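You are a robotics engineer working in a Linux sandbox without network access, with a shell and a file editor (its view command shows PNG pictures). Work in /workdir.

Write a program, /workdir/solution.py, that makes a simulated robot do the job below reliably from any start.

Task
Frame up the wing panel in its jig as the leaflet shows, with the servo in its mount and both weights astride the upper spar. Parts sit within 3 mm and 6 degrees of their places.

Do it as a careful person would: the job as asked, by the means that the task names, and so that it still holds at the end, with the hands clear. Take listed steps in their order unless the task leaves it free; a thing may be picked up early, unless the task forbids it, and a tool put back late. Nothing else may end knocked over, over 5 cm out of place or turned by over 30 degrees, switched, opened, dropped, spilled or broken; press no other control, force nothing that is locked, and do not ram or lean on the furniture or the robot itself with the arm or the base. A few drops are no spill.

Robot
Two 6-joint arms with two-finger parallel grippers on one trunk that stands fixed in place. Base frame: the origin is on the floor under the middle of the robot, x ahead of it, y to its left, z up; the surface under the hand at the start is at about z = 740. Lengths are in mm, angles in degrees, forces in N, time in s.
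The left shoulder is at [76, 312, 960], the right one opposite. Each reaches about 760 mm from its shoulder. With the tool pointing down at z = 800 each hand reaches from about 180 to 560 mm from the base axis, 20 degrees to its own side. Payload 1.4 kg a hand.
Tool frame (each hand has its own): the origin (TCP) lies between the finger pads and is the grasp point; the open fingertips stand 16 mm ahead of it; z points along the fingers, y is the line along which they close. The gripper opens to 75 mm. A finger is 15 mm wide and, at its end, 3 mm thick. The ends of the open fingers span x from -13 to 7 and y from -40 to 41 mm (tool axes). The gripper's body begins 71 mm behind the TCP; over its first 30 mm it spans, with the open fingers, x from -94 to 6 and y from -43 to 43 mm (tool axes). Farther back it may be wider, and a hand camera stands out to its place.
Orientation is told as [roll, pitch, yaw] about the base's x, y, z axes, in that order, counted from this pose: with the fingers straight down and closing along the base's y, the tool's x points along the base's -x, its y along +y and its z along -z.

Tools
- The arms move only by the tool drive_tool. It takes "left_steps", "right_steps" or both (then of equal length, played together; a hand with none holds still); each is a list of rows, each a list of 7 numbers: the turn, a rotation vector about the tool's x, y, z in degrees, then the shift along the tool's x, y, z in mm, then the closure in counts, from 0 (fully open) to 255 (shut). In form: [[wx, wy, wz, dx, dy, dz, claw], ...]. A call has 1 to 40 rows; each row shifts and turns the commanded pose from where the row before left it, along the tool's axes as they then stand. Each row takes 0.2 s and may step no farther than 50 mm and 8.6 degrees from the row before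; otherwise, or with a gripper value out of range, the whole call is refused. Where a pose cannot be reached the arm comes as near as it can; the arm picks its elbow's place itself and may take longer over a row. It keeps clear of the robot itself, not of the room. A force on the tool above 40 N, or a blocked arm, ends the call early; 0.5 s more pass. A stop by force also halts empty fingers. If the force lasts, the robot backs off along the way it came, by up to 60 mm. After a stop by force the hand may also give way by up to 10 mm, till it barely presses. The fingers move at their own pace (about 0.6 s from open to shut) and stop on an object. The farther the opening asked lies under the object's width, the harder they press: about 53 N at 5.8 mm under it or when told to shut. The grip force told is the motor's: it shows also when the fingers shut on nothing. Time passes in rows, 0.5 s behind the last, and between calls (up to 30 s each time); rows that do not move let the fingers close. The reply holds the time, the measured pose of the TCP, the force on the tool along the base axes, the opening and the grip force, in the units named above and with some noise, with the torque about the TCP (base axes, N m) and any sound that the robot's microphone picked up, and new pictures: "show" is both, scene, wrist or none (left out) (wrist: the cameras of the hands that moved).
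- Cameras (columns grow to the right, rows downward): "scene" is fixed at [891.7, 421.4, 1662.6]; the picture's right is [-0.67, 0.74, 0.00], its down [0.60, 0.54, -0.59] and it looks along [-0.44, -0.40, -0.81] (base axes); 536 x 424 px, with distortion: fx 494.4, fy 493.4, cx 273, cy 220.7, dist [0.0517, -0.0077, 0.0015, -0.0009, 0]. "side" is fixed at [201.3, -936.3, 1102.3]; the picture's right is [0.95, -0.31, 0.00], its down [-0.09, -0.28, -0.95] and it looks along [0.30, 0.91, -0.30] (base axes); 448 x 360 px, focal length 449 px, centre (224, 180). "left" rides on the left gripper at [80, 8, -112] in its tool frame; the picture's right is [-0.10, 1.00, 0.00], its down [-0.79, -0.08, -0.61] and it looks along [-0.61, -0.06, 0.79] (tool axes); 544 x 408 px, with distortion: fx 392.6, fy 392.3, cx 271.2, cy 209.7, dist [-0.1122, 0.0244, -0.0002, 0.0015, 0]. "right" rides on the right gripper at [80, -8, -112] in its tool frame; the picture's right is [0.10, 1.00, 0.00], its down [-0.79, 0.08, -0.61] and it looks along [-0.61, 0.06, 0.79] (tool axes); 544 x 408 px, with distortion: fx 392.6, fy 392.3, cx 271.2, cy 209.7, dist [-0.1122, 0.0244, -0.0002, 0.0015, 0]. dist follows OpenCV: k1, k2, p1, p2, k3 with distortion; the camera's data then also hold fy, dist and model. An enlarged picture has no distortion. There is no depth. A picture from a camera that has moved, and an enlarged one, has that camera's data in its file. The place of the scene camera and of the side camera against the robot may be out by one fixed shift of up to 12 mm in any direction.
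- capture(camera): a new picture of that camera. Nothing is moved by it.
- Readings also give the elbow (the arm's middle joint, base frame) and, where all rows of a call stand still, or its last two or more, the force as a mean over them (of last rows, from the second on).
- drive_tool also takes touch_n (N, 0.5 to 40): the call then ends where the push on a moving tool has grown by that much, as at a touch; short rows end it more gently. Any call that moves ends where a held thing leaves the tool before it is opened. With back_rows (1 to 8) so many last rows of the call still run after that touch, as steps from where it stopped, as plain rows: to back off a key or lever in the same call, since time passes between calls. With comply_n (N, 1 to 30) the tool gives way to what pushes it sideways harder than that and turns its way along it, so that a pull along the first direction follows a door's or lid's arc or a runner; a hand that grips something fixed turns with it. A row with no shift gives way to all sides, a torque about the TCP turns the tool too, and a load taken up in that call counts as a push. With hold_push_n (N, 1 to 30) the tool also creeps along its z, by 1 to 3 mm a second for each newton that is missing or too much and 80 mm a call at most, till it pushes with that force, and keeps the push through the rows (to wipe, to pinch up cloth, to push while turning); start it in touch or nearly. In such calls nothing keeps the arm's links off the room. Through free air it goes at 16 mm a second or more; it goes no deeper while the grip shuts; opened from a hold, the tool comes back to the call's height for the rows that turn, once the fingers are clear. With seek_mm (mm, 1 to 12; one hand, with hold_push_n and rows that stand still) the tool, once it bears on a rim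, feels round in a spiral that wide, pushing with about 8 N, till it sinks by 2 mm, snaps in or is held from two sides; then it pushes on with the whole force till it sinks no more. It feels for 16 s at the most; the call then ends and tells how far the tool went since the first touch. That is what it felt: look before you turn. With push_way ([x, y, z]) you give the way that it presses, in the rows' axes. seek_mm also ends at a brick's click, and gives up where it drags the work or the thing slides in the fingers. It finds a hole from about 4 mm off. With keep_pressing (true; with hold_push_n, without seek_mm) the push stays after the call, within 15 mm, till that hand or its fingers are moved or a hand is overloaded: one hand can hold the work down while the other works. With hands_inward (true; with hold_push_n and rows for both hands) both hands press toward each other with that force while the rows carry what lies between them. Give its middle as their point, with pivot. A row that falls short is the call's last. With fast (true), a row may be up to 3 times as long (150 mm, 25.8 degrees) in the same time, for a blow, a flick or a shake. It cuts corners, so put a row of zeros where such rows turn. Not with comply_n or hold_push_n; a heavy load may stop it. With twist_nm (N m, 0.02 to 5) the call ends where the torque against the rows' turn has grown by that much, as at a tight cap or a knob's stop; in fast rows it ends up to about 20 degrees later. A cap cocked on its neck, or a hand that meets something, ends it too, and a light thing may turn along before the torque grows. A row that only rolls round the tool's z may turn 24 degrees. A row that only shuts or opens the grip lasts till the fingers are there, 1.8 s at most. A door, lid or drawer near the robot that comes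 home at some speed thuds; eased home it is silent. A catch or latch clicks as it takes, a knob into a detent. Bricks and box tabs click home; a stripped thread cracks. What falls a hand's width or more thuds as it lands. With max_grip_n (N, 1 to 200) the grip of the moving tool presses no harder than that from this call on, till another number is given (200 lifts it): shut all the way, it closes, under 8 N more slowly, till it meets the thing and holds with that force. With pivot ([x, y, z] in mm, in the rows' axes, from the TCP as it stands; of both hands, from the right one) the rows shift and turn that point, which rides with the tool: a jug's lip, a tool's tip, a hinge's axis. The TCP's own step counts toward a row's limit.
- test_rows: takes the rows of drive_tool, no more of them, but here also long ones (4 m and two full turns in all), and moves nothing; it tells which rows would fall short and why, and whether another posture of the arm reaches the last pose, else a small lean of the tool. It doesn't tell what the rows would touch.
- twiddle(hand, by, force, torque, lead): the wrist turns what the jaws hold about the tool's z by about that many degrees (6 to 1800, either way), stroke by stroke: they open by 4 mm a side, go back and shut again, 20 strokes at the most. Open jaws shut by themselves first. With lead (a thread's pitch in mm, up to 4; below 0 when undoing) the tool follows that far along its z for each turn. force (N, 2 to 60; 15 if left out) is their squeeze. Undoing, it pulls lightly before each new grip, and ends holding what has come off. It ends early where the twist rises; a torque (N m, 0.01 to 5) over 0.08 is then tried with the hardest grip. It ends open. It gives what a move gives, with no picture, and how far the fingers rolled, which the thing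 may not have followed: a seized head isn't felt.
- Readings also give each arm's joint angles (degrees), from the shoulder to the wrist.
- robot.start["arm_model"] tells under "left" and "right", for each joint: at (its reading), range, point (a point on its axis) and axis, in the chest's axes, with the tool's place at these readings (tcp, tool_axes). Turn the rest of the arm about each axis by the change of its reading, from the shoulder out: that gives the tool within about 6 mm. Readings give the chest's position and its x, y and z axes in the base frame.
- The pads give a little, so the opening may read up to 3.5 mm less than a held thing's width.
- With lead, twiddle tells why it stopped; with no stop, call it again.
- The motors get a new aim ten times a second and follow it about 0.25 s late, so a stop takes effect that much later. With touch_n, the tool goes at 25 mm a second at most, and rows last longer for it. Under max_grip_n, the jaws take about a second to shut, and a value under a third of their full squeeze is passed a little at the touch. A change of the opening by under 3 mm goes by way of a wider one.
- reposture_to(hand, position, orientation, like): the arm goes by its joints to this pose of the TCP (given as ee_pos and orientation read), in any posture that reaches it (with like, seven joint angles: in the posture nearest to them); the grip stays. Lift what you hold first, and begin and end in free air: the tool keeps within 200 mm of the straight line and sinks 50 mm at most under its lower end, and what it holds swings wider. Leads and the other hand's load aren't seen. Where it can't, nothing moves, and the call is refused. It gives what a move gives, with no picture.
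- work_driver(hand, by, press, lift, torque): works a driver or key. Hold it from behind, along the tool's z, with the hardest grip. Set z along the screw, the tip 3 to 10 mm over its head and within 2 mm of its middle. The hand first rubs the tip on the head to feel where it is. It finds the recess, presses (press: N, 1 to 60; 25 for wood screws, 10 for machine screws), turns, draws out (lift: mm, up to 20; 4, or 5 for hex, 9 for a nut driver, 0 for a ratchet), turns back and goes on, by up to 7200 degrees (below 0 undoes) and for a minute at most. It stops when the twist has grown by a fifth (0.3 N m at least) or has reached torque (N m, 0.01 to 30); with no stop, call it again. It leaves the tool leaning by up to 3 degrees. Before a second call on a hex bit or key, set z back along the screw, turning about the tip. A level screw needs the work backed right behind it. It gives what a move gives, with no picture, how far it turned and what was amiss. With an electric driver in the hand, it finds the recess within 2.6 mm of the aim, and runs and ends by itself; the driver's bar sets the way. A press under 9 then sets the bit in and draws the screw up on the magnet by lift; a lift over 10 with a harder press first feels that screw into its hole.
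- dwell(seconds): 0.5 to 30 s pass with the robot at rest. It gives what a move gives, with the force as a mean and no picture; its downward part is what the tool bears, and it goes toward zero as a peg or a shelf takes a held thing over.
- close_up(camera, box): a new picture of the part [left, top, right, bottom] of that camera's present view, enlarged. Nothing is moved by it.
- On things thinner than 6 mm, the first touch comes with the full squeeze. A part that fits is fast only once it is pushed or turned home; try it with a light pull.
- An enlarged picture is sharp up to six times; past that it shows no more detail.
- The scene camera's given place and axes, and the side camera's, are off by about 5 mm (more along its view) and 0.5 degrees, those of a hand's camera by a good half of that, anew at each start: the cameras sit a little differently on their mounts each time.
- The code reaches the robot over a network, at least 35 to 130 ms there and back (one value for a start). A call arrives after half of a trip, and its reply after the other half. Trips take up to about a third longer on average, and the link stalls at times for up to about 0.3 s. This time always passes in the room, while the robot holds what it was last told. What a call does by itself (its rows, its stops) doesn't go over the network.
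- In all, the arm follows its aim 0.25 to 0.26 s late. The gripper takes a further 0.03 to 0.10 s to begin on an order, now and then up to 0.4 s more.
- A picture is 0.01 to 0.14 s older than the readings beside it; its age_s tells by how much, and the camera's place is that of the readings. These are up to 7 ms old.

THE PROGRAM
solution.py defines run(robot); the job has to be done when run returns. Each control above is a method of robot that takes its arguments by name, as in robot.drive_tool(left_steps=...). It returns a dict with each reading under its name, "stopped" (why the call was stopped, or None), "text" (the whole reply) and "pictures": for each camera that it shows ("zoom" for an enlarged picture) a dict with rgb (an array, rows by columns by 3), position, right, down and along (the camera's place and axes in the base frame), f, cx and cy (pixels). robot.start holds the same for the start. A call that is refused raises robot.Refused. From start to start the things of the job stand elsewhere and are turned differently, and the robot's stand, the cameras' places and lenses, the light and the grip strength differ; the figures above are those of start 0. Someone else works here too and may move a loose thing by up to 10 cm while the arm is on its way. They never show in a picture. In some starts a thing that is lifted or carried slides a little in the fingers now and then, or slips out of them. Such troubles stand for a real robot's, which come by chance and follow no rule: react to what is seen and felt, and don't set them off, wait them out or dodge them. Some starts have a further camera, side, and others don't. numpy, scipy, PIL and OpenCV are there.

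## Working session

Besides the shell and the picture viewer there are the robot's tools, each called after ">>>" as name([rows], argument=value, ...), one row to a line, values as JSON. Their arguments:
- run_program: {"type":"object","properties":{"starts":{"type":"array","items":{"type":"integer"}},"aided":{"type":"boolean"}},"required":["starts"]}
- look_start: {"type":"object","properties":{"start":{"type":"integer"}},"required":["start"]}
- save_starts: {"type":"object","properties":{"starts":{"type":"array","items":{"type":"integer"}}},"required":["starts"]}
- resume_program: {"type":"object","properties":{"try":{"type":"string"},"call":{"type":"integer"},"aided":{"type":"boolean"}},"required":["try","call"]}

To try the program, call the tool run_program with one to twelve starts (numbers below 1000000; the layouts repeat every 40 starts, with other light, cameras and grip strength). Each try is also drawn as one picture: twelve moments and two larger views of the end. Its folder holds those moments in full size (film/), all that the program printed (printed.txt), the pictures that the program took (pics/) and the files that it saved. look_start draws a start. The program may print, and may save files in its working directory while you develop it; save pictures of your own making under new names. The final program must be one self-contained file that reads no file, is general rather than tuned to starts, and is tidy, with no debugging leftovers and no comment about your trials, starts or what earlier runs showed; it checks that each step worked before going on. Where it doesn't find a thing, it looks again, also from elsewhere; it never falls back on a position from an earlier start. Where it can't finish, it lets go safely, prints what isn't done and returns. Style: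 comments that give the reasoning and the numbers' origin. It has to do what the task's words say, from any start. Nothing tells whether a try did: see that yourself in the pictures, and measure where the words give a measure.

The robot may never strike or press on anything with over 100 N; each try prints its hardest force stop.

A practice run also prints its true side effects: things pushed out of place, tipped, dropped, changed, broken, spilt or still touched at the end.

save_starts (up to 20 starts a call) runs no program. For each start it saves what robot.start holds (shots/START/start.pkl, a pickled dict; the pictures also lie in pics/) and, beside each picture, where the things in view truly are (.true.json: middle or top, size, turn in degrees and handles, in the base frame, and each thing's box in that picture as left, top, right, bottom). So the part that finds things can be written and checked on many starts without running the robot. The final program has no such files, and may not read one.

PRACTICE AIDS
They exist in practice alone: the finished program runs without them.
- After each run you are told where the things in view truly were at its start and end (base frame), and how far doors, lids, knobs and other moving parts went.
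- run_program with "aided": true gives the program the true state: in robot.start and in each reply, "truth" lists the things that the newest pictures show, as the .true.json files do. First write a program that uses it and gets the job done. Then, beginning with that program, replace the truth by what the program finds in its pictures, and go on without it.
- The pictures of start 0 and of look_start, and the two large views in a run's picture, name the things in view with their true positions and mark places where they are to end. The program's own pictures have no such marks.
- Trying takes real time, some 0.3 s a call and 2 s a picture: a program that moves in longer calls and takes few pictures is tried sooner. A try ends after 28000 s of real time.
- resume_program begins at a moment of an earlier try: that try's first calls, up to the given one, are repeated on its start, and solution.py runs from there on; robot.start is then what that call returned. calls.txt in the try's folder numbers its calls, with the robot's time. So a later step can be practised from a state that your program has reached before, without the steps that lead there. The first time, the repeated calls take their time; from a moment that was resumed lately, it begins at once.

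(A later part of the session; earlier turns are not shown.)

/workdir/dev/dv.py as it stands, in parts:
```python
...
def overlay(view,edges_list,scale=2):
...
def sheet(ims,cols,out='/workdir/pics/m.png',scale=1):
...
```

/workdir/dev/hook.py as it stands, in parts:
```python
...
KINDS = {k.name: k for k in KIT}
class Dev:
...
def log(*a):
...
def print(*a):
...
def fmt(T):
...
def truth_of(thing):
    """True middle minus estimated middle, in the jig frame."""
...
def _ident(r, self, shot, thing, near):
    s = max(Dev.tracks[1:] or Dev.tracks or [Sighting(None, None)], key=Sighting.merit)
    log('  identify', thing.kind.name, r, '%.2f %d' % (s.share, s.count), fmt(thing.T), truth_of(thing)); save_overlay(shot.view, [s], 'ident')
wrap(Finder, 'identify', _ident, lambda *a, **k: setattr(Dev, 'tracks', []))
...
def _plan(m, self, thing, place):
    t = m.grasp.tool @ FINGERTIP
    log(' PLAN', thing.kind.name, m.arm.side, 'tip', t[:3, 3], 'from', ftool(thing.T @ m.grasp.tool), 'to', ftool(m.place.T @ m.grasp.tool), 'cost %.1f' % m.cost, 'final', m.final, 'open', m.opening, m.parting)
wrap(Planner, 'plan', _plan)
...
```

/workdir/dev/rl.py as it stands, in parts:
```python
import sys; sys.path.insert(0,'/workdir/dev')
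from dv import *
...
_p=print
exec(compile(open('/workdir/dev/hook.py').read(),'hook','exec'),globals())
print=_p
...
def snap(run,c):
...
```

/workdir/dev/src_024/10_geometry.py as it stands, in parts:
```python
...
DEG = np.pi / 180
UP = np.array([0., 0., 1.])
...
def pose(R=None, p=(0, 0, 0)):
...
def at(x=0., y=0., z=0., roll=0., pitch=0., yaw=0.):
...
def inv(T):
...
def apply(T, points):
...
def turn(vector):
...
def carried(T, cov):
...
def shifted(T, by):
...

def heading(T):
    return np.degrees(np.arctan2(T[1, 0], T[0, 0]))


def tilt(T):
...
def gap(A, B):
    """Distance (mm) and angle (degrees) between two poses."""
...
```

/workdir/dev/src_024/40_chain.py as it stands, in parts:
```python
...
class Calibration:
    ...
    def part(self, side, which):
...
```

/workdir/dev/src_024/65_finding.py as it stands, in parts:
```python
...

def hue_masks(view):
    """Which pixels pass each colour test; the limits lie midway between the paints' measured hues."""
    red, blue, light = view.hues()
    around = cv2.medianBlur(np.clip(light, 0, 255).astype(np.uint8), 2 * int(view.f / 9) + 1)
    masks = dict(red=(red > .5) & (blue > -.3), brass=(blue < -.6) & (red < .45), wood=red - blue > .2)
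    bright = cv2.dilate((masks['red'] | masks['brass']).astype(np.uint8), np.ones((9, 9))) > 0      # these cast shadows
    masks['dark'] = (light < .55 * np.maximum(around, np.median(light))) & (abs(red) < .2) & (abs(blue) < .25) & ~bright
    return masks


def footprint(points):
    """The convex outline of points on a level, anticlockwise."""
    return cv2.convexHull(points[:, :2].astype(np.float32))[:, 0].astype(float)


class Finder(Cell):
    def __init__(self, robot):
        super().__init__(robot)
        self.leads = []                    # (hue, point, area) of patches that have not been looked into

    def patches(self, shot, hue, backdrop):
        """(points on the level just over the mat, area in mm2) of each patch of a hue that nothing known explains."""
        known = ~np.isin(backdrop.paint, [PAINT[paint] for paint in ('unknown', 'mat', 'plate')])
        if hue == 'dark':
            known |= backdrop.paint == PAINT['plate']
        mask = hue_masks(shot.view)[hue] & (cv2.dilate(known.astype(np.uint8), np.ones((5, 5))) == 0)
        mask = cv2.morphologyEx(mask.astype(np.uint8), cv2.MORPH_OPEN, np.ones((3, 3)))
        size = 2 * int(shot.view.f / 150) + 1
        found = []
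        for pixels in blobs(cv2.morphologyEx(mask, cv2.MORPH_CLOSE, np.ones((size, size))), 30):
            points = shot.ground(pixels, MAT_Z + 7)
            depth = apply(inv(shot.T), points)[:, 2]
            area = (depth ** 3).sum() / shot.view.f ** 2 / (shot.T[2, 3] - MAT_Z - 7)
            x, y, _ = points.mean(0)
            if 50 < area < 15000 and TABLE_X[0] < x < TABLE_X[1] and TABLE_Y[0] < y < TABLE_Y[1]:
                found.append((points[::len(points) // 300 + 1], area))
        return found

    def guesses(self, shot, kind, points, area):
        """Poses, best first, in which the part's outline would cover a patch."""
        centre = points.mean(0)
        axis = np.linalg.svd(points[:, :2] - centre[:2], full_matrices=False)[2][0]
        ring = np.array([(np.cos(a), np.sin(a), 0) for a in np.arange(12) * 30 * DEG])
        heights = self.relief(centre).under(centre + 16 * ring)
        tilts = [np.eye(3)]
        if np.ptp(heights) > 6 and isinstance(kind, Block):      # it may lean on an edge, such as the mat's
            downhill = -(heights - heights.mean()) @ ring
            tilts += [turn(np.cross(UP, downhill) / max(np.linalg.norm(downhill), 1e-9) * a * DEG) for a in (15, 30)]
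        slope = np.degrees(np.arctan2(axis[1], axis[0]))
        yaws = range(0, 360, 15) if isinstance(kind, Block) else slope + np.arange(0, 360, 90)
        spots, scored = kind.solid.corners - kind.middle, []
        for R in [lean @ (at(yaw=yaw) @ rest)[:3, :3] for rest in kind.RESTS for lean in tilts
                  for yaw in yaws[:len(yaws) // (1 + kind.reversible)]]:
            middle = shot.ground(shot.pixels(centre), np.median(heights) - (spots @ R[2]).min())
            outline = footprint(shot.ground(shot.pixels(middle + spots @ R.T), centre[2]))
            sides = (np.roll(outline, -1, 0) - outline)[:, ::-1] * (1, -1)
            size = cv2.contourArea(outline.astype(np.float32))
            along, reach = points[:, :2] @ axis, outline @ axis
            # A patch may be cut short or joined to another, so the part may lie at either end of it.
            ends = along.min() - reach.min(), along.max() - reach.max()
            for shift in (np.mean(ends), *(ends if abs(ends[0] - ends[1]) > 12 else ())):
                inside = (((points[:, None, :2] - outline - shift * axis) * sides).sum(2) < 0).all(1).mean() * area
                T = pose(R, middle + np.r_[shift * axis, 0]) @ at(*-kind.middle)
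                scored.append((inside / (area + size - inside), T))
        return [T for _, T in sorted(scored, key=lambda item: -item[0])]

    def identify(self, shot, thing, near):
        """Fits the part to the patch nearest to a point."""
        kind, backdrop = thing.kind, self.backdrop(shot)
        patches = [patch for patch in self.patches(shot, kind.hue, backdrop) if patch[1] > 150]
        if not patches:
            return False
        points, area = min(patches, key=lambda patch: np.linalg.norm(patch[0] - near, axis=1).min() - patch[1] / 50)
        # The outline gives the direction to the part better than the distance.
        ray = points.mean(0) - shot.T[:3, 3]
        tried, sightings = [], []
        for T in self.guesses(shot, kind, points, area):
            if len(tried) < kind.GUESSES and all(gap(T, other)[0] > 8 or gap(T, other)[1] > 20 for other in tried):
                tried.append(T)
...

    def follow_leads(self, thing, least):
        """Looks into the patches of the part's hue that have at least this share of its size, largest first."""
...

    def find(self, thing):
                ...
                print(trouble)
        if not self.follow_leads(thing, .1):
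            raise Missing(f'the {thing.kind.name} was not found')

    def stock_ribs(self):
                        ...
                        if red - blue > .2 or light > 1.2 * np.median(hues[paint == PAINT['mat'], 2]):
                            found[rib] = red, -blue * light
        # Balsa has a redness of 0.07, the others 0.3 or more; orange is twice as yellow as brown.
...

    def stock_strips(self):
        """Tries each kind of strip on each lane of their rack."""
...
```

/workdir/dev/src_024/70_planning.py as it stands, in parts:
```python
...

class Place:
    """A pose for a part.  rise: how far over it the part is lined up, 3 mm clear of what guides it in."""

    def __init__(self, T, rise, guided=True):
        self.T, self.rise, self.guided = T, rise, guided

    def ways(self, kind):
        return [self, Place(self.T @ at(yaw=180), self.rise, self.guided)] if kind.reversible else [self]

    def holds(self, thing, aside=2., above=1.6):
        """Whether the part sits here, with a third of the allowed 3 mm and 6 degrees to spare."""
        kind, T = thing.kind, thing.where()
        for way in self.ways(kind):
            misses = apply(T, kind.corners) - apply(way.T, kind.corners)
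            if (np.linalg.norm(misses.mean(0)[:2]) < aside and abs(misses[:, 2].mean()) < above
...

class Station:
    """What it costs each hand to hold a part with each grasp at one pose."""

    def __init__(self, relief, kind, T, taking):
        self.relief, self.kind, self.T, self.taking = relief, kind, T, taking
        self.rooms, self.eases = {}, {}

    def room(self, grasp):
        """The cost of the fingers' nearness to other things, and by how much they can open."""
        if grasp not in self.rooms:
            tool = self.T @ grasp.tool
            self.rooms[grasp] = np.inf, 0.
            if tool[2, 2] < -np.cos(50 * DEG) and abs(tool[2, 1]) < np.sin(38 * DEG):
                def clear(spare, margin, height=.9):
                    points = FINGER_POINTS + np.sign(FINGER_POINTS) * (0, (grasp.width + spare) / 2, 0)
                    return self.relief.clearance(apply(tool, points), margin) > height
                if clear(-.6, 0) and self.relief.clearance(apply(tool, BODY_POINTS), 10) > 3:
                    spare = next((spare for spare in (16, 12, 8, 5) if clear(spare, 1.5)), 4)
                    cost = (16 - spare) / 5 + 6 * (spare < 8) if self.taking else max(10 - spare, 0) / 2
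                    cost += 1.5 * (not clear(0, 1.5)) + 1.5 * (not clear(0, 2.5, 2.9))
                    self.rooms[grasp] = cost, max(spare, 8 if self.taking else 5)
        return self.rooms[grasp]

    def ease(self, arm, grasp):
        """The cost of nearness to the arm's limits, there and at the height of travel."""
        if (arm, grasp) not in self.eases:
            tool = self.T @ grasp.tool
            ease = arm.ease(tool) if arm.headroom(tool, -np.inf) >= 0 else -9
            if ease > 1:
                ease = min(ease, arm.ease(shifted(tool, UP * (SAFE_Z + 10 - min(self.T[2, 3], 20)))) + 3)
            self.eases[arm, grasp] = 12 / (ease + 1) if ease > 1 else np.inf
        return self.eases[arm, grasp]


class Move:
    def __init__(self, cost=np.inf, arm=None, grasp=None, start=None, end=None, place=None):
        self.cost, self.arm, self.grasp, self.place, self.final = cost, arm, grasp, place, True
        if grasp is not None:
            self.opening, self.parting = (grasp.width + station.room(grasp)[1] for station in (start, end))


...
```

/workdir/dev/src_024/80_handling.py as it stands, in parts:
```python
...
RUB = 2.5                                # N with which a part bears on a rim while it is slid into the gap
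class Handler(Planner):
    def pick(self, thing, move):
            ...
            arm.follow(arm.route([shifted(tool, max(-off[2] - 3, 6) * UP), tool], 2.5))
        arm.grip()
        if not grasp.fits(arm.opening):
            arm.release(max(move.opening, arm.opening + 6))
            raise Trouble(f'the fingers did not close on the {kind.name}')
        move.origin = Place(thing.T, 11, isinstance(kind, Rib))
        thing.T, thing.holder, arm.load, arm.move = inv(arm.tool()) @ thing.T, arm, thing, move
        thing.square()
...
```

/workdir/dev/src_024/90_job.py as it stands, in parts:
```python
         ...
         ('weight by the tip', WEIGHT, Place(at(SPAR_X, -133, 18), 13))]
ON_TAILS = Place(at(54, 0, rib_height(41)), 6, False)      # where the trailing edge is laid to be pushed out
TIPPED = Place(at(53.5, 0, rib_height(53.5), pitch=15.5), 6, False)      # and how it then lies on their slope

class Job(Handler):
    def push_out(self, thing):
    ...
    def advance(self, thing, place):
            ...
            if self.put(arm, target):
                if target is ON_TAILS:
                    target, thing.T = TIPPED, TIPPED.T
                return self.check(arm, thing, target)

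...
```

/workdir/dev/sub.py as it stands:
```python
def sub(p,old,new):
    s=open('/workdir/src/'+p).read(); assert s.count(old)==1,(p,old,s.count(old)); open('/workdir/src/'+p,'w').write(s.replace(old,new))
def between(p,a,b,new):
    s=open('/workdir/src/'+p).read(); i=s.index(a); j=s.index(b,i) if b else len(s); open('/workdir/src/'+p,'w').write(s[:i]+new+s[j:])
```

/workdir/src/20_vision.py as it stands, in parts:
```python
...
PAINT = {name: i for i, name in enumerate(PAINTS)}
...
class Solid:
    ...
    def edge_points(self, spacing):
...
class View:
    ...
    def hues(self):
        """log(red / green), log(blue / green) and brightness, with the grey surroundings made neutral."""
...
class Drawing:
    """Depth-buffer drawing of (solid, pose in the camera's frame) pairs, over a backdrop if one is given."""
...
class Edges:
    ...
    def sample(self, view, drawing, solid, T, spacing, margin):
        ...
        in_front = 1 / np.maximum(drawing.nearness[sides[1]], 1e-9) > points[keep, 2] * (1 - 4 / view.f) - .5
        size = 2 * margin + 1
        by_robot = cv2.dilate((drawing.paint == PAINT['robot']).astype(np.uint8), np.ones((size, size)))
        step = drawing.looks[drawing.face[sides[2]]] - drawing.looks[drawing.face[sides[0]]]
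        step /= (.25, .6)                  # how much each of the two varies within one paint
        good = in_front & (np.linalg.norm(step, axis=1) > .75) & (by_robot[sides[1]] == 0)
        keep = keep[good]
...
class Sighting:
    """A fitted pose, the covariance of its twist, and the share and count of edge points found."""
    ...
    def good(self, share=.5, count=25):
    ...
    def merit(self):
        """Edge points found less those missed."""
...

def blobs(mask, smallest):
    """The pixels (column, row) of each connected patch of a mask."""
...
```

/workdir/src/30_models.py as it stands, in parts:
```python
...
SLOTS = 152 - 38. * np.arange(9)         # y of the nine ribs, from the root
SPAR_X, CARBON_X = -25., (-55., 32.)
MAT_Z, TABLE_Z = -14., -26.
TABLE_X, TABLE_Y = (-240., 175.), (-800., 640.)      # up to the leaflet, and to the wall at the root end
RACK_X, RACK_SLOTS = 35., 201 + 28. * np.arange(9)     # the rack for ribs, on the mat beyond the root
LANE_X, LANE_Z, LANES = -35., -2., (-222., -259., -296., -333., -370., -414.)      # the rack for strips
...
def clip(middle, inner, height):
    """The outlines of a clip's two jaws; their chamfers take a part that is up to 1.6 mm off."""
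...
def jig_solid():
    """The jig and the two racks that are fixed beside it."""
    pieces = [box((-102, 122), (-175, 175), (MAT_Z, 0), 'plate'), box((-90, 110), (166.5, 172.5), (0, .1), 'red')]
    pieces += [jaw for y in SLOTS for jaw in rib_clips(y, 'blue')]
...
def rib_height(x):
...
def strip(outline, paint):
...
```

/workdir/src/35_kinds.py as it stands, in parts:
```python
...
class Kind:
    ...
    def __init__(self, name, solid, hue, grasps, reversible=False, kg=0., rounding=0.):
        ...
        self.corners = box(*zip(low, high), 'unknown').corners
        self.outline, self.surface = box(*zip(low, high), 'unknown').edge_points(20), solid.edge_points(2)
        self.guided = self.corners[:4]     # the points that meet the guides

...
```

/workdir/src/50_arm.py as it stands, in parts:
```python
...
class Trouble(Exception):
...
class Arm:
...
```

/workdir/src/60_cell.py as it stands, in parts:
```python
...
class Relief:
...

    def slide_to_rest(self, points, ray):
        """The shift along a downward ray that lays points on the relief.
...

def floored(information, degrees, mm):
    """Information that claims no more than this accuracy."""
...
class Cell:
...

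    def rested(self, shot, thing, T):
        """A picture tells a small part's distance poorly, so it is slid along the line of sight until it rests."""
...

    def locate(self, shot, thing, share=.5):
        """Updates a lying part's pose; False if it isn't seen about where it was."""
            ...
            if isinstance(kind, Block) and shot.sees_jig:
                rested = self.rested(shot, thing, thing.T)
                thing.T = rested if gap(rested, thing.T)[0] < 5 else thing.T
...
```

```bash
cd /workdir; cat > /tmp/b.py <<'E'
exec(open('/workdir/dev/rl.py').read())
# rectified view of the plate top near the root
ims=[]
for run,c in ('024_start12',141),('024_start12',19),('024_start8',19):
    job,shot=snap(run,c); job.learn_from_jig(shot)
    X,Y=np.meshgrid(np.arange(-110,130,1/6),np.arange(160,180,1/6)); px=shot.pixels(np.dstack([X,Y,0*X])).astype(np.float32)
    im=cv2.remap(shot.view.rgb.astype(np.uint8),px[...,0],px[...,1],cv2.INTER_CUBIC)[...,::-1].copy()
    for y in (165,170,175): cv2.line(im,(0,(y-160)*6),(30,(y-160)*6),(0,255,0),1)
    for x in (-100,-90,100,110,120): cv2.line(im,((x+110)*6,100),((x+110)*6,120),(0,255,0),1)
    ims.append(im)
sheet(ims,1)
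E
python3 /tmp/b.py
```

```text
(no output)
```

View /workdir/pics/m.png

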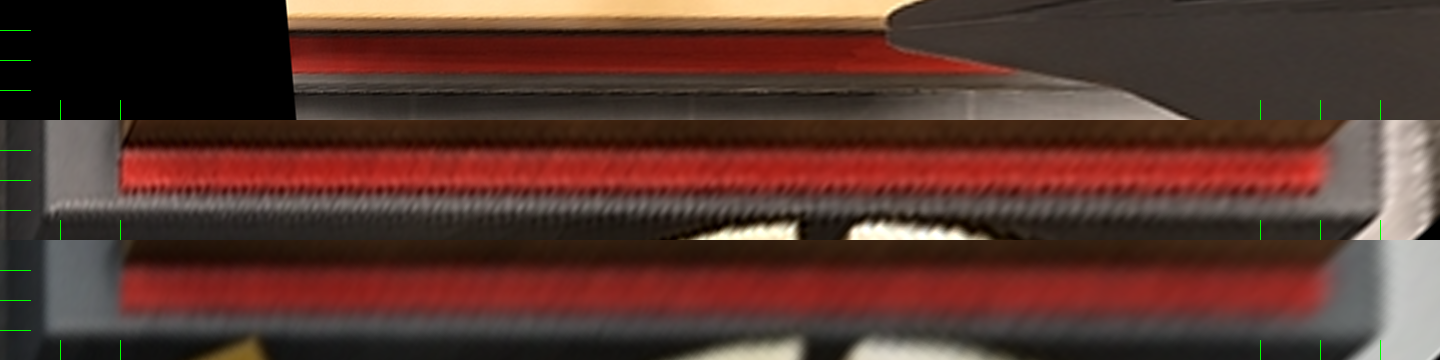

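```bash
cd /workdir; cat > /tmp/e.py <<'E'
exec(open('/workdir/dev/sub.py').read())
sub('30_models.py','(166.5, 172.5)','(164.7, 172)')
sub('10_geometry.py','''def heading(T):''','''def swung(T, point, vector):
    """The pose turned about a point by a turn vector."""
    return at(*point) @ pose(turn(vector)) @ at(*-point) @ T


def heading(T):''')
between('60_cell.py','    def slide_to_rest','def floored','''    def slides(self, points, ray):
        """The shifts along a downward ray that lay points on the relief, shortest first.

        There are two where it is unsure whether the points meet a step or pass it.
        """
        shifts = np.arange(-80, 80, .25)[:, None] * ray / np.linalg.norm(ray)
        on, past = (np.argmax(np.r_[self.clearance(points + shifts[:-1, None], margin) <= 0, True]) for margin in (-1, -6))
        return sorted(shifts[[on, past] if past > on + 24 else [on]], key=np.linalg.norm)


''')
between('60_cell.py','    def rested(','    def locate(','''    def rests(self, shot, thing, T):
        """A picture tells a small part's distance poorly, so it is slid along the line of sight until it rests."""
        middle = apply(T, thing.kind.middle)
        slides = self.relief(middle, thing).slides(apply(T, thing.kind.surface), middle - shot.T[:3, 3])
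        return [shifted(T, slide) for slide in slides]

''')
sub('60_cell.py','rested = self.rested(shot, thing, thing.T)','rested = self.rests(shot, thing, thing.T)[0]')
sub('35_kinds.py','solid.edge_points(2)\n','solid.edge_points(self.size.max() / 150 + 1)\n')

between('65_finding.py','def hue_masks','def footprint','''def hue_masks(view):
    """Which pixels pass each colour test; the limits lie midway between the paints' measured hues."""
    red, blue, light = view.hues()
    around = cv2.medianBlur(np.clip(light, 0, 255).astype(np.uint8), 2 * int(view.f / 9) + 1)
    glaring = (view.smooth.max(2) > 238) & (light > 1.03 * around)
    masks = dict(red=(red > .5) & (blue > -.3), brass=(blue < -.6) & (red < .45),
                 wood=red - blue > np.where(glaring, .02, .2))
    shadowed = grown(masks['red'] | masks['brass'], 4)
    masks['dark'] = (light < .55 * np.maximum(around, np.median(light))) & (abs(red) < .2) & (abs(blue) < .25) & ~shadowed
    return masks


def bare(backdrop, hue):
    """The pixels in which nothing known could have this hue."""
    grounds = ('unknown', 'mat') + ('plate', 'blue') * (hue != 'dark') + ('balsa', 'spruce') * (hue in ('dark', 'red'))
    return ~grown(~np.isin(backdrop.paint, [PAINT[paint] for paint in grounds]), 2)


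''')
sub('20_vision.py','''def blobs(mask''','''def grown(mask, pixels):
    return cv2.dilate(mask.astype(np.uint8), np.ones((2 * pixels + 1, 2 * pixels + 1))) > 0


def blobs(mask''')
sub('20_vision.py','''        size = 2 * margin + 1
        by_robot = cv2.dilate((drawing.paint == PAINT['robot']).astype(np.uint8), np.ones((size, size)))
''','''        by_robot = grown(drawing.paint == PAINT['robot'], margin)
''')
sub('20_vision.py','& (by_robot[sides[1]] == 0)','& ~by_robot[sides[1]]')
between('65_finding.py','    def patches(','    def guesses(','''    def patches(self, shot, hue, backdrop):
        """(points on the level just over the mat, area in mm2) of each patch of a hue that nothing known explains."""
        coloured, gaps = hue_masks(shot.view)[hue], int(shot.view.f / 150)
        new = grown(~grown(~(coloured & bare(backdrop, hue)), 1), 1)      # without specks and fringes
        joined = new = ~grown(~grown(new, gaps), gaps)
        for _ in range(int(shot.view.f / 30)):     # a part that lies on others stands out only between them
            joined = grown(joined, 1) & (coloured | new)
        found = []
        for pixels in blobs(joined, 30):
            pixels = pixels[encloses(footprint(pixels[new[tuple(pixels.T[::-1])]]), pixels)]
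            points = shot.ground(pixels, MAT_Z + 7)
            area = (apply(inv(shot.T), points)[:, 2] ** 3).sum() / shot.view.f ** 2 / (shot.T[2, 3] - MAT_Z - 7)
            if 50 < area < 20000:
                x, y, _ = points.mean(0)
                if TABLE_X[0] < x < TABLE_X[1] and TABLE_Y[0] < y < TABLE_Y[1]:
                    found.append((points[::len(points) // 300 + 1], area))
        return found

''')
sub('65_finding.py','''class Finder(Cell):''','''def encloses(outline, points):
    outward = (np.roll(outline, -1, 0) - outline)[:, ::-1] * (1, -1)
    return (points[:, :2] @ outward.T <= (outline * outward).sum(1)).all(1)


def long_axis(points):
    """The level direction in which points spread most."""
    return np.r_[np.linalg.svd(points[:, :2] - points[:, :2].mean(0), full_matrices=False)[2][0], 0]


class Finder(Cell):''')
between('65_finding.py','    def guesses(','    def follow_leads(','''    def guesses(self, shot, kind, points, area):
        """Poses, best first, in which the part's outline would cover a patch."""
        centre, axis = points.mean(0), long_axis(points)
        ring = np.array([(np.cos(a), np.sin(a), 0) for a in np.arange(12) * 30 * DEG])
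        heights = self.relief(centre).under(centre + 16 * ring)
        tilts = [np.eye(3)]
        if np.ptp(heights) > 6 and isinstance(kind, Block):      # it may lean on an edge, such as the mat's
            downhill = -(heights - heights.mean()) @ ring
            tilts += [turn(np.cross(UP, downhill) / max(np.linalg.norm(downhill), 1e-9) * a * DEG) for a in (15, 30)]
        slope = np.degrees(np.arctan2(axis[1], axis[0]))
        yaws = range(0, 360, 15) if isinstance(kind, Block) else slope + np.arange(0, 360, 180) + 90 * isinstance(kind, Strip)
        spots, scored = kind.solid.corners - kind.middle, []
        for rest, lean, yaw in product(kind.RESTS, tilts, yaws[:len(yaws) // (1 + kind.reversible)]):
            R = lean @ (at(yaw=yaw) @ rest)[:3, :3]
            middle = shot.ground(shot.pixels(centre), np.median(heights) - (spots @ R[2]).min())
            outline = footprint(shot.ground(shot.pixels(middle + spots @ R.T), centre[2]))
            size = cv2.contourArea(outline.astype(np.float32))
            along, reach = points @ axis, outline @ axis[:2]
            # A patch may be cut short or joined to another, so the part may lie at either end of it.
            ends = along.min() - reach.min(), along.max() - reach.max()
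            for shift in (np.mean(ends), *(ends if abs(ends[0] - ends[1]) > 12 else ())):
                inside = encloses(outline, points - shift * axis).mean() * area
                scored.append((inside / (area + size - inside), pose(R, middle + shift * axis) @ at(*-kind.middle)))
        distinct = []
        for _, T in sorted(scored, key=lambda item: -item[0]):
            if all(gap(T, other)[0] > 8 or gap(T, other)[1] > 20 for other in distinct):
                distinct.append(T)
            if len(distinct) == kind.GUESSES:
                break
        return distinct

    def sloped(self, shot, thing, T):
        """A long part with one end let down as far as it will go."""
        middle, points = apply(T, thing.kind.middle), apply(T, thing.kind.surface)
        relief, across = self.relief(middle), np.cross(UP, long_axis(points))
        T = max((swung(T, middle, across * slope * DEG) for slope in np.arange(-12, 12.1, .5)),
                key=lambda P: relief.clearance(apply(P, thing.kind.surface), -1))
        return self.rests(shot, thing, T)[0]

    def identify(self, shot, thing, near):
        """Fits the part to the patch nearest to a point.

        Gives its pose and by what share it explains more edges than any other way round, or None and 0.
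        """
        kind, backdrop = thing.kind, self.backdrop(shot)
        patches = [patch for patch in self.patches(shot, kind.hue, backdrop) if patch[1] > 150]
        if not patches:
            return None, 0.
        points, area = min(patches, key=lambda patch: np.linalg.norm(patch[0] - near, axis=1).min() - patch[1] / 50)
        coloured, ground = hue_masks(shot.view)[kind.hue], bare(backdrop, kind.hue)
        cov, sightings = carried(at(*kind.middle), kind.GUESSED), []
        for T in [T for guess in self.guesses(shot, kind, points, area) for T in self.rests(shot, thing, guess)]:
            T = T if isinstance(kind, Block) else self.sloped(shot, thing, T)
            sighting = self.sight(shot, backdrop, kind, T, cov)
            if sighting.good(.4):
                sighting = self.sight(shot, backdrop, kind, self.rests(shot, thing, sighting.T)[0], cov / 9)
                drawing = Drawing(shot.view, [(kind.solid, inv(shot.T) @ sighting.T)], backdrop.up, backdrop)
                inside = drawing.face >= drawing.first
                # Any pair of edges may fit a strip, so the colour between them must be there, and be unexplained.
                if (inside & ground & coloured).sum() > max(.3 * (inside & ground).sum(), .12 * inside.sum()):
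                    sightings.append(sighting)
        best = max(sightings, key=Sighting.merit, default=None)
        if best is None or not best.good(.6, 60):
            return None, 0.
        turned = [other.merit() for other in sightings
                  if min(gap(best.T @ at(yaw=yaw), other.T)[1] for yaw in (0, 180 * kind.reversible)) > 45]
        return self.rests(shot, thing, best.T)[0], 1 - max(turned, default=0) / best.merit()

    def inspect(self, thing, lead):
        """Looks closely at a patch, from further sides while it is unsure which way round the part lies."""
        _, point, _, slope = lead
        best, margin = None, 0.
        for side in range(3):
            if isinstance(thing.kind, Strip):      # the strip is to run across the picture
                yaws = slope % 180 - 90 + np.array([0, 180, -180, 20, -20] if side != 1 else [180, -180, 30, -30])
                shot = self.look_at(point, 300, 1, yaws, (-10, -10, -35)[side])
            else:
                yaws = (0, 30, -30, 60, -60, 90, -90) if side == 0 else np.array([75, 100, 50, -75, -100]) * (-1) ** side
                shot = self.look_at(point, 220, 2.2 if isinstance(thing.kind, Block) else 1.3, yaws)
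            best, margin = max((best, margin), self.identify(shot, thing, point), key=lambda found: found[1])
            if margin > .2 or best is None and side == 1:
                break
            if best is not None:
                point = apply(best, thing.kind.middle)
        thing.T = best
        return best is not None

    def survey(self, point):
        """Notes the unexplained patches round a point."""
        shot = self.look_at(point, 380, lean=0)
        backdrop = self.backdrop(shot)
        for hue in {thing.kind.hue for thing in self.things if thing.T is None}:
            for points, area in self.patches(shot, hue, backdrop):
                x, y, _ = long_axis(points)
                self.leads.append((hue, points.mean(0), area, np.degrees(np.arctan2(y, x))))

''')
between('65_finding.py','''                            found[rib] = red, -blue * light''','    def stock_strips','''                            found[rib] = red, blue, light
        self.things = list(found)
        if found:
            # Plywood is warmer than the palest balsa by 0.4 or more; orange is twice as yellow for its red as brown.
            red, blue, light = np.array(list(found.values())).T
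            warm, yellow = red - blue > (red - blue).min() + .26, -blue * light / (red - red.min() + .3)
            for i in np.flatnonzero(warm):
                self.things[i].kind = ORANGE_RIB if yellow[i] ** 2 > yellow[warm].min() * yellow[warm].max() else BROWN_RIB

''')
sub('65_finding.py','''        if not self.follow_leads(thing, .1):''','''        if not self.follow_leads(thing, .15):''')

between('70_planning.py','class Place:','    def holds','''class Place:
    """A pose for a part.

    rise: how far over it the part is lined up, 3 mm clear of what guides it in.
    tipped: the pose that the part drops into from here, if it is let go on an edge.
    """

    def __init__(self, T, rise, guided=True, tipped=None):
        self.T, self.rise, self.guided, self.tipped = T, rise, guided, tipped

    def ways(self, kind):
        return [self, Place(self.T @ at(yaw=180), self.rise, self.guided)] if kind.reversible else [self]

''')
between('70_planning.py','class Station:',None,'''class Station:
    """What it costs each hand to take or leave a part with each grasp at one place."""

    def __init__(self, relief, kind, place):
        self.relief, self.kind, self.place, self.T = relief, kind, place, place.T
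        self.rooms, self.eases = {}, {}

    def upright(self, grasp):
        """Whether the tool comes enough from above, and closes about level."""
        _, closing, pointing = self.T[2, :3] @ grasp.tool[:3, :3]
        return pointing < -np.cos(50 * DEG) and abs(closing) < np.sin(38 * DEG)

    def room(self, grasp):
        """The cost of the fingers' nearness to other things, and by how much they can open."""
        if grasp not in self.rooms:
            tool = self.T @ grasp.tool

            def clear(spare, margin, height=-.1):
                points = FINGER_POINTS + np.sign(FINGER_POINTS) * (0, (grasp.width + spare) / 2, 0)
                return self.relief.clearance(apply(tool, points), margin) > height

            self.rooms[grasp] = np.inf, 0.
            if clear(-.6, 0) and self.relief.clearance(apply(tool, BODY_POINTS), 10) > 3:
                cost = 4 * (not clear(-.6, 0, .9)) + 1.5 * (not clear(0, 1.5, .9)) + 1.5 * (not clear(0, 2.5, 2.9))
                self.rooms[grasp] = cost, next((spare for spare in (16, 12, 8, 5) if clear(spare, 1.5)), 4)
        return self.rooms[grasp]

    def taking(self, grasp):
        cost, spare = self.room(grasp)
        return cost + (16 - spare) / 5 + 6 * (spare < 8)

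    def leaving(self, grasp):
        cost, spare = self.room(grasp)
        return cost + max(10 - spare, 0) / 2

    def ease(self, arm, grasp):
        """The cost of nearness to the arm's limits, there and at the height of travel."""
        if (arm, grasp) not in self.eases:
            tool = self.T @ grasp.tool
            ease = arm.ease(tool) if arm.headroom(tool, -np.inf) >= 0 else -9
            if ease > 1:
                ease = min(ease, arm.ease(shifted(tool, UP * (SAFE_Z + 10 - min(self.T[2, 3], 20)))) + 3)
            self.eases[arm, grasp] = 12 / (ease + 1) if ease > 1 else np.inf
        return self.eases[arm, grasp]


class Move:
    """One hand takes a part with one grasp from one station to another."""

    def __init__(self, cost=np.inf, arm=None, grasp=None, start=None, end=None):
        self.cost, self.arm, self.grasp = cost, arm, grasp
        if grasp is not None:
            self.origin, self.place = start.place, end.place
            self.opening = grasp.width + max(start.room(grasp)[1], 8)
            self.parting = grasp.width + max(end.room(grasp)[1], 5)


class Planner(Finder):
    def direct(self, start, ends, limit=np.inf):
        """The cheapest move under a limit from a station to any of some others."""
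        best = Move(limit)
        for grasp, end in product(filter(start.upright, start.kind.grasps), ends):
            if grasp.cost < best.cost and end.upright(grasp) and grasp.cost + start.taking(grasp) < best.cost:
                for arm in self.arms:
                    cost = grasp.cost + start.taking(grasp) + start.ease(arm, grasp)
                    cost += end.leaving(grasp) if cost < best.cost else np.inf
                    cost += end.ease(arm, grasp) if cost < best.cost else np.inf
                    if cost < best.cost:
                        best = Move(cost, arm, grasp, start, end)
        return best

    def toward(self, start, ends, stops):
        """The first move toward any of the ends: direct if that is easy, else by way of a stop."""
        best = self.direct(start, ends)
        cheapest = best.cost
        for stop in stops:
            if cheapest < 12:
                break
            first = self.direct(start, [stop], cheapest - 4)
            if first.grasp is not None:
                onward = self.direct(stop, ends, cheapest - 3 - first.cost)
                if onward.grasp is not None:
                    best, cheapest = first, first.cost + onward.cost + 3
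        return best

    def free(self, places, berth, thing):
        others = [other for other in self.things if other.T is not None and other is not thing]
        points = np.vstack([apply(other.T, [*other.kind.outline, other.kind.middle]) for other in others])
        return [place for place in places if np.linalg.norm((points - place.T[:3, 3])[:, :2], axis=1).min() > berth]

    def on_mat(self, thing, rests, tips=((0, 0),)):
        """Places for a block on the free mat in front of the jig, on each of its rests, perhaps tipped."""
        kind, spots = thing.kind, [Place(at(-150, y, MAT_Z), 0) for y in sorted(range(-150, 320, 45), key=abs)]

        def standing(spot, yaw, turned):
            turned = turned @ at(*-kind.middle)
            return spot.T @ at(z=-apply(turned, kind.solid.corners)[:, 2].min(), yaw=yaw) @ turned

        return [Place(standing(spot, yaw, at(0, 0, 0, *tip) @ rest), 7, False, standing(spot, yaw, rest) if any(tip) else None)
                for spot, yaw, rest, tip in product(self.free(spots, 55, thing)[:5:2],
                                                    (0, 180, 90, -90, 45, -45, 135, -135), rests, tips)]

    def stopovers(self, thing):
        """Free places where a part can stand upright between two grasps."""
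        kind = thing.kind
        if isinstance(kind, Block):
            return self.on_mat(thing, kind.RESTS[:1])
        if isinstance(kind, Rib):
            slots = [at(0, y, 0) for y in SLOTS[1:-1]] + [at(RACK_X, y, MAT_Z) for y in RACK_SLOTS[:4]]
            ribs = [other.T for other in self.things if isinstance(other.kind, Rib) and other.T is not None]
            return [Place(T, 11) for T in slots if all(gap(T, other)[0] > 20 for other in ribs)]
        lanes = [Place(at(LANE_X, y, LANE_Z, yaw=yaw), 6, False) for y in LANES[1:5] for yaw in (90, -90)]
        # The ribs' crowns are level behind the notch, or across it for a wide strip.
        crowns = [Place(at(SPAR_X + 11 * (kind.size[0] < 20), y, rib_height(SPAR_X), yaw=yaw), 6, False)
                  for y in (0, -38, -76, -114) for yaw in (0, 180)]
        return self.free(lanes, 15, thing) + crowns * all(t.placed for t in self.things if isinstance(t.kind, Rib))

    def plan(self, thing, place):
        """The next move toward a place."""
        kind, reliefs = thing.kind, {}

        def stations(places):
            for place in places:
                spot = tuple(place.T[:2, 3].round(-1))
                reliefs[spot] = reliefs.get(spot) or self.relief(spot, thing)
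                yield Station(reliefs[spot], kind, place)

        def stops(places):
            return stations(place for place in places if not place.holds(thing, 10, 5))

        start, = stations([Place(thing.T, 11, isinstance(kind, Rib))])
        best = self.toward(start, list(stations(place.ways(kind))), stops(self.stopovers(thing)))
        if isinstance(kind, Block) and tilt(thing.T) > 45:
            # One move turns a block by 75 degrees at most, so it is let go tipped and drops the rest of the way.
            lying = max(kind.RESTS, key=lambda rest: rest[2, :3] @ thing.T[2, :3])
            for rests in [kind.RESTS[:1]] + [kind.RESTS[1:5]] * bool(tilt(thing.T) > 135):
                if best.grasp is None:
                    ends = self.on_mat(thing, rests, ((17, 0), (-17, 0), (0, 17), (0, -17)))
                    best = self.toward(start, list(stations(ends)), stops(self.on_mat(thing, [lying])))
        if best.grasp is None:
            thing.lose()
            raise Trouble(f'no hand can grip the {kind.name} as it seems to lie')
        return best
''')
sub('80_handling.py','''        move.origin = Place(thing.T, 11, isinstance(kind, Rib))
''','''        move.origin.T = thing.T
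''')
sub('80_handling.py','''        arm.grip()
''','''        if self.relief(thing.middle(), thing).clearance(apply(tool, tips)) < 1.6 and not isinstance(kind, Block):
            arm.follow([arm.q] * 3, free=False, forces=[-UP * RUB] * 3)      # a low part is felt for on its ground
        arm.grip()
''')
between('90_job.py','ON_TAILS = ','class Job','''# The trailing edge is first laid on the ribs' tails, where it tips to their slope.
ON_TAILS = Place(at(54, 0, rib_height(41)), 6, False, at(53.5, 0, rib_height(53.5), pitch=15.5))


''')
sub('90_job.py','''                if target is ON_TAILS:
                    target, thing.T = TIPPED, TIPPED.T
''','''                if target.tipped is not None:
                    target, thing.T = Place(target.tipped, target.rise, False), target.tipped
''')
s=open('/workdir/dev/hook.py').read()
s=s.replace("'final', m.final,","'final', any(gap(m.place.T, w.T)[0] < .1 for w in place.ways(thing.kind)),")
s=s.replace("""    log('  identify', thing.kind.name, r, '%.2f %d' % (s.share, s.count), fmt(thing.T), truth_of(thing))""","""    log('  identify', thing.kind.name, 'margin %.2f' % r[1], '%.2f %d' % (s.share, s.count), fmt(r[0]), truth_of(Thing(thing.kind, r[0])))""")
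open('/workdir/dev/hook.py','w').write(s)
E
python3 /tmp/e.py; cat > dev/tident.py <<'E'
exec(open('/workdir/dev/rl.py').read())
import re
ims=[]
for run in sys.argv[1:]:
    extra=[]
    if ':' in run: run,c,k=run.split(':'); todo=[(int(c),[n for n in KINDS if n.startswith(k)][0])]
    else: todo=[(int(m[1]),m[2]) for l in open('/workdir/runs/%s/log.txt'%run) for m in [re.match(r' *(\d+) .* identify (.*?) (True|False|margin)',l)] if m]
    for c,name in todo:
        job,shot=snap(run,c); shot.sees_jig=job.learn_from_jig(shot); th=Thing(KINDS[name]); job.things.append(th); t=time.time()
        near=shot.ground(np.array([shot.view.width/2,shot.view.height*(.5 if shot.view.f>450 else .26)]),MAT_Z)
        T,m=job.identify(shot,th,near); th.T=T; s=max(Dev.tracks or [Sighting(None,None)],key=Sighting.merit)
        print(run,c,name,fmt(T),'margin %.2f'%m,'%.2f %d'%(s.share,s.count),truth_of(th),'%.1fs'%(time.time()-t))
        im=overlay(shot.view,[s],1); cv2.putText(im,'%d'%c,(5,22),0,.7,(0,255,255),2); ims.append(im)
sheet(ims[:16],4,scale=.75)
E
python3 dev/tident.py 024_start1 024_start0 024_start8 024_start16:296:trail 024_start3:274:lead 024_start1:240:lead 024_start12:141:orange 024_start16:345:trail 024_start3:329:lead
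```

```text
024_start1 246 leading edge (74.6 -503.1 -24.8|0.5 -0.7 103.4) margin 0.72 0.00 0 TRUE [  79. -502.  -20.] yaw 13.0 tilt 0 off [ 4.34  1.13 -1.5 ] 0.4s
024_start0 374 mount None margin 0.00 0.00 0  0.0s
024_start0 376 mount None margin 0.00 0.00 0  0.0s
024_start0 383 mount (-199.9 -179.1 -14.8|-25.4 16.0 121.2) margin 0.18 0.00 0 TRUE [-203. -179.  -10.] yaw 39.0 tilt 30 off [-0.34  0.11 -0.01] 1.9s
024_start0 385 mount (-200.7 -178.3 -14.7|-25.6 16.7 121.1) margin 0.59 0.00 0 TRUE [-203. -179.  -10.] yaw 39.0 tilt 30 off [ 0.5  -0.66 -0.08] 2.0s
024_start0 387 servo (-169.4 -46.9 -14.0|-0.4 0.2 -45.7) margin 0.50 0.00 0 TRUE [-203. -179.  -10.] yaw 39.0 tilt 30 off [ -33.7  -132.19   -9.41] 1.6s
024_start0 392 weight (27.9 492.0 -26.0|-0.1 -0.2 77.8) margin 0.17 0.00 0  1.0s
024_start0 394 weight (-214.1 104.1 -18.9|-10.4 14.7 139.8) margin 0.35 0.00 0  1.9s
024_start8 347 mount (-94.8 318.1 -13.8|-0.3 0.6 146.1) margin 0.84 0.00 0 TRUE [-96. 318.  -9.] yaw -124.0 tilt 0 off [-1.1  -0.09 -0.75] 2.1s
024_start8 360 servo (-162.9 -180.8 -14.0|0.6 0.4 60.0) margin 0.57 0.00 0 TRUE [ -1. -38.  14.] yaw -90.0 tilt 0 off [161.78 142.84  14.64] 1.7s
024_start8 364 weight (-83.1 217.0 -14.1|-0.1 0.2 67.4) margin 0.42 0.00 0  1.5s
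024_start8 366 weight (-130.5 412.0 -14.1|-0.3 0.0 127.7) margin 0.28 0.00 0  1.2s
024_start16 296 trailing edge (-10.4 -36.8 27.3|0.1 2.0 3.5) margin 0.08 0.00 0 TRUE [-10. -37.  31.] yaw -86.0 tilt 3 off [ 0.31 -0.16 -0.18] 1.9s
024_start3 274 leading edge None margin 0.00 0.00 0  0.9s
024_start1 240 leading edge (-44.3 -530.9 -25.5|-0.1 3.2 102.7) margin 0.64 0.00 0 TRUE [  79. -502.  -20.] yaw 13.0 tilt 0 off [123.38  28.57  -0.76] 1.0s
024_start12 141 orange rib None margin 0.00 0.00 0  0.0s
024_start16 345 trailing edge (-208.8 -671.5 -23.6|-0.5 -5.4 -89.9) margin 0.44 0.00 0 TRUE [-10. -37.  31.] yaw -86.0 tilt 3 off [198.82 634.1   50.74] 0.8s
024_start3 329 leading edge None margin 0.00 0.00 0  0.6s
```

```bash
cd /workdir; sed -i "s|^import sys; sys.path.insert(0,'/workdir/dev')|exec(open('/workdir/dev/dv.py').read())|; /^from dv import/d" dev/rl.py; python3 dev/tident.py 024_start16:296:trail 024_start3:274:lead 024_start1:240:lead 024_start16:345:trail 024_start0:374:mount 024_start0:376:mount 024_start0:392:weight 024_start0:394:weight
```

```text
024_start16 296 trailing edge (-10.4 -36.8 27.3|0.1 2.0 3.5) margin 0.08 0.91 185 TRUE [-10. -37.  31.] yaw -86.0 tilt 3 off [ 0.31 -0.16 -0.18] 2.0s
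024_start3 274 leading edge None margin 0.00 0.51 55  0.9s
024_start1 240 leading edge (-44.3 -530.9 -25.5|-0.1 3.2 102.7) margin 0.64 0.74 87 TRUE [  79. -502.  -20.] yaw 13.0 tilt 0 off [123.38  28.57  -0.76] 1.0s
024_start16 345 trailing edge (-208.8 -671.5 -23.6|-0.5 -5.4 -89.9) margin 0.44 0.85 133 TRUE [-10. -37.  31.] yaw -86.0 tilt 3 off [198.82 634.1   50.74] 0.8s
024_start0 374 mount None margin 0.00 0.00 0  0.0s
024_start0 376 mount None margin 0.00 0.00 0  0.0s
024_start0 392 weight (27.9 492.0 -26.0|-0.1 -0.2 77.8) margin 0.17 0.81 120  1.1s
024_start0 394 weight (-214.1 104.1 -18.9|-10.4 14.7 139.8) margin 0.35 1.00 117  2.1s
```

View /workdir/pics/m.png

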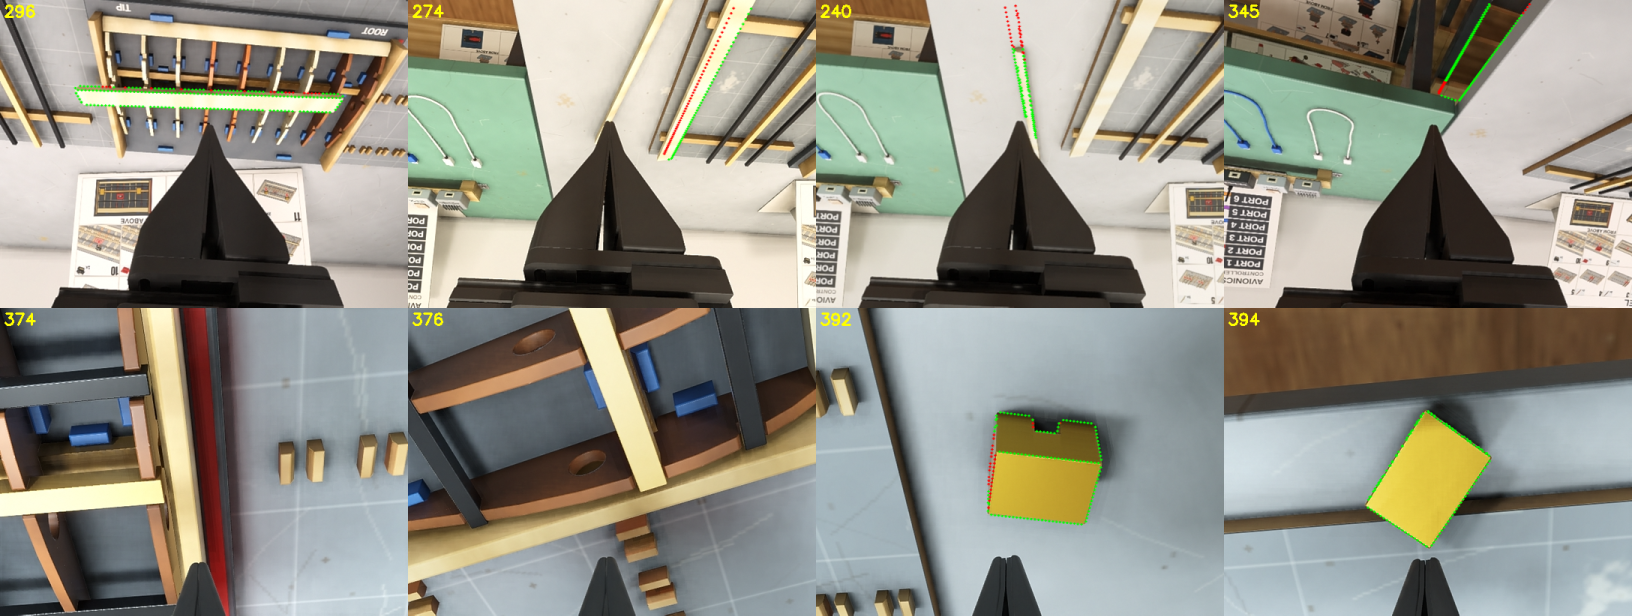

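```bash
cd /workdir; cat > /tmp/e.py <<'E'
exec(open('/workdir/dev/sub.py').read())
between('65_finding.py','''                drawing = Drawing(shot.view, [(kind.solid, inv(shot.T) @ sighting.T)]''','''        best = max(sightings''','''                drawing = Drawing(shot.view, [(kind.solid, inv(shot.T) @ sighting.T)], backdrop.up, backdrop)
                inside = drawing.face >= drawing.first
                around = grown(inside, 7) & ~grown(inside, 3) & ground
                # Any pair of edges may fit a strip, so an unexplained colour must lie between them and end there.
                if ((inside & ground & coloured).sum() > max(.3 * (inside & ground).sum(), .12 * inside.sum())
                        and (around & coloured).sum() < .3 * around.sum()):
                    sightings.append(sighting)
''')
E
python3 /tmp/e.py; cat > /tmp/b.py <<'E'
exec(open('/workdir/dev/rl.py').read())
job,shot=snap('024_start1',240); th=Thing(LEADING_EDGE)
b=job.backdrop(shot); near=shot.ground(np.array([272,106]),MAT_Z)
P=[p for p in job.patches(shot,'wood',b) if p[1]>150]
for p,a in P: print(p.mean(0),a,p.min(0),p.max(0))
points,area=min(P, key=lambda patch: np.linalg.norm(patch[0] - near, axis=1).min() - patch[1] / 50)
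cov=carried(at(*th.kind.middle), th.kind.GUESSED)
for g in job.guesses(shot,th.kind,points,area):
    for T in job.rests(shot,th,g):
        T2=job.sloped(shot,th,T); s=job.sight(shot,b,th.kind,T2,cov); print(fmt(g),fmt(T2),fmt(s.T),'%.2f %d'%(s.share,s.count))
E
python3 /tmp/b.py
```

```text
[-101.55 -705.11   -7.  ] 5198.92364991292 [-131.34 -777.83   -7.  ] [ -56.2  -634.41   -7.  ]
[-150.03 -398.54   -7.  ] 495.38433908437406 [-157.44 -437.28   -7.  ] [-146.33 -334.17   -7.  ]
[ -66.85 -414.32   -7.  ] 3561.433233001082 [-123.58 -428.29   -7.  ] [  25.52 -399.49   -7.  ]
[ -22.68 -522.78   -7.  ] 1238.0493593418369 [ -90.08 -541.86   -7.  ] [  91.51 -495.71   -7.  ]
[ 110.12 -412.28   -7.  ] 776.0196963543314 [  92.49 -422.81   -7.  ] [ 129.7  -401.15   -7.  ]
(9.7 -517.1 -26.0|0.0 0.0 103.1) (9.9 -517.1 -26.2|0.0 0.0 103.1) (10.4 -518.2 -25.2|0.0 0.3 102.9) 0.56 59
(69.9 -503.1 -26.0|0.0 0.0 103.1) (70.1 -503.1 -26.2|0.0 0.0 103.1) (74.5 -503.8 -24.9|0.0 2.8 102.9) 0.95 59
(-50.5 -531.2 -26.0|0.0 0.0 103.1) (-50.4 -531.2 -26.2|0.0 0.0 103.1) (-49.9 -532.4 -25.5|-0.0 2.3 102.9) 0.61 88
(9.7 -517.1 -26.0|0.0 0.0 -76.9) (9.9 -517.1 -26.2|0.0 0.0 -76.9) (9.8 -517.3 -26.3|-0.1 -1.5 -77.4) 0.50 33
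(69.9 -503.1 -26.0|0.0 0.0 -76.9) (70.1 -503.1 -26.2|0.0 0.0 -76.9) (74.7 -502.8 -26.1|0.2 -1.9 -77.3) 0.65 26
(-50.5 -531.2 -26.0|0.0 0.0 -76.9) (-50.4 -531.2 -26.2|0.0 0.0 -76.9) (-50.4 -531.7 -26.6|-0.0 -2.0 -77.2) 0.49 39
```

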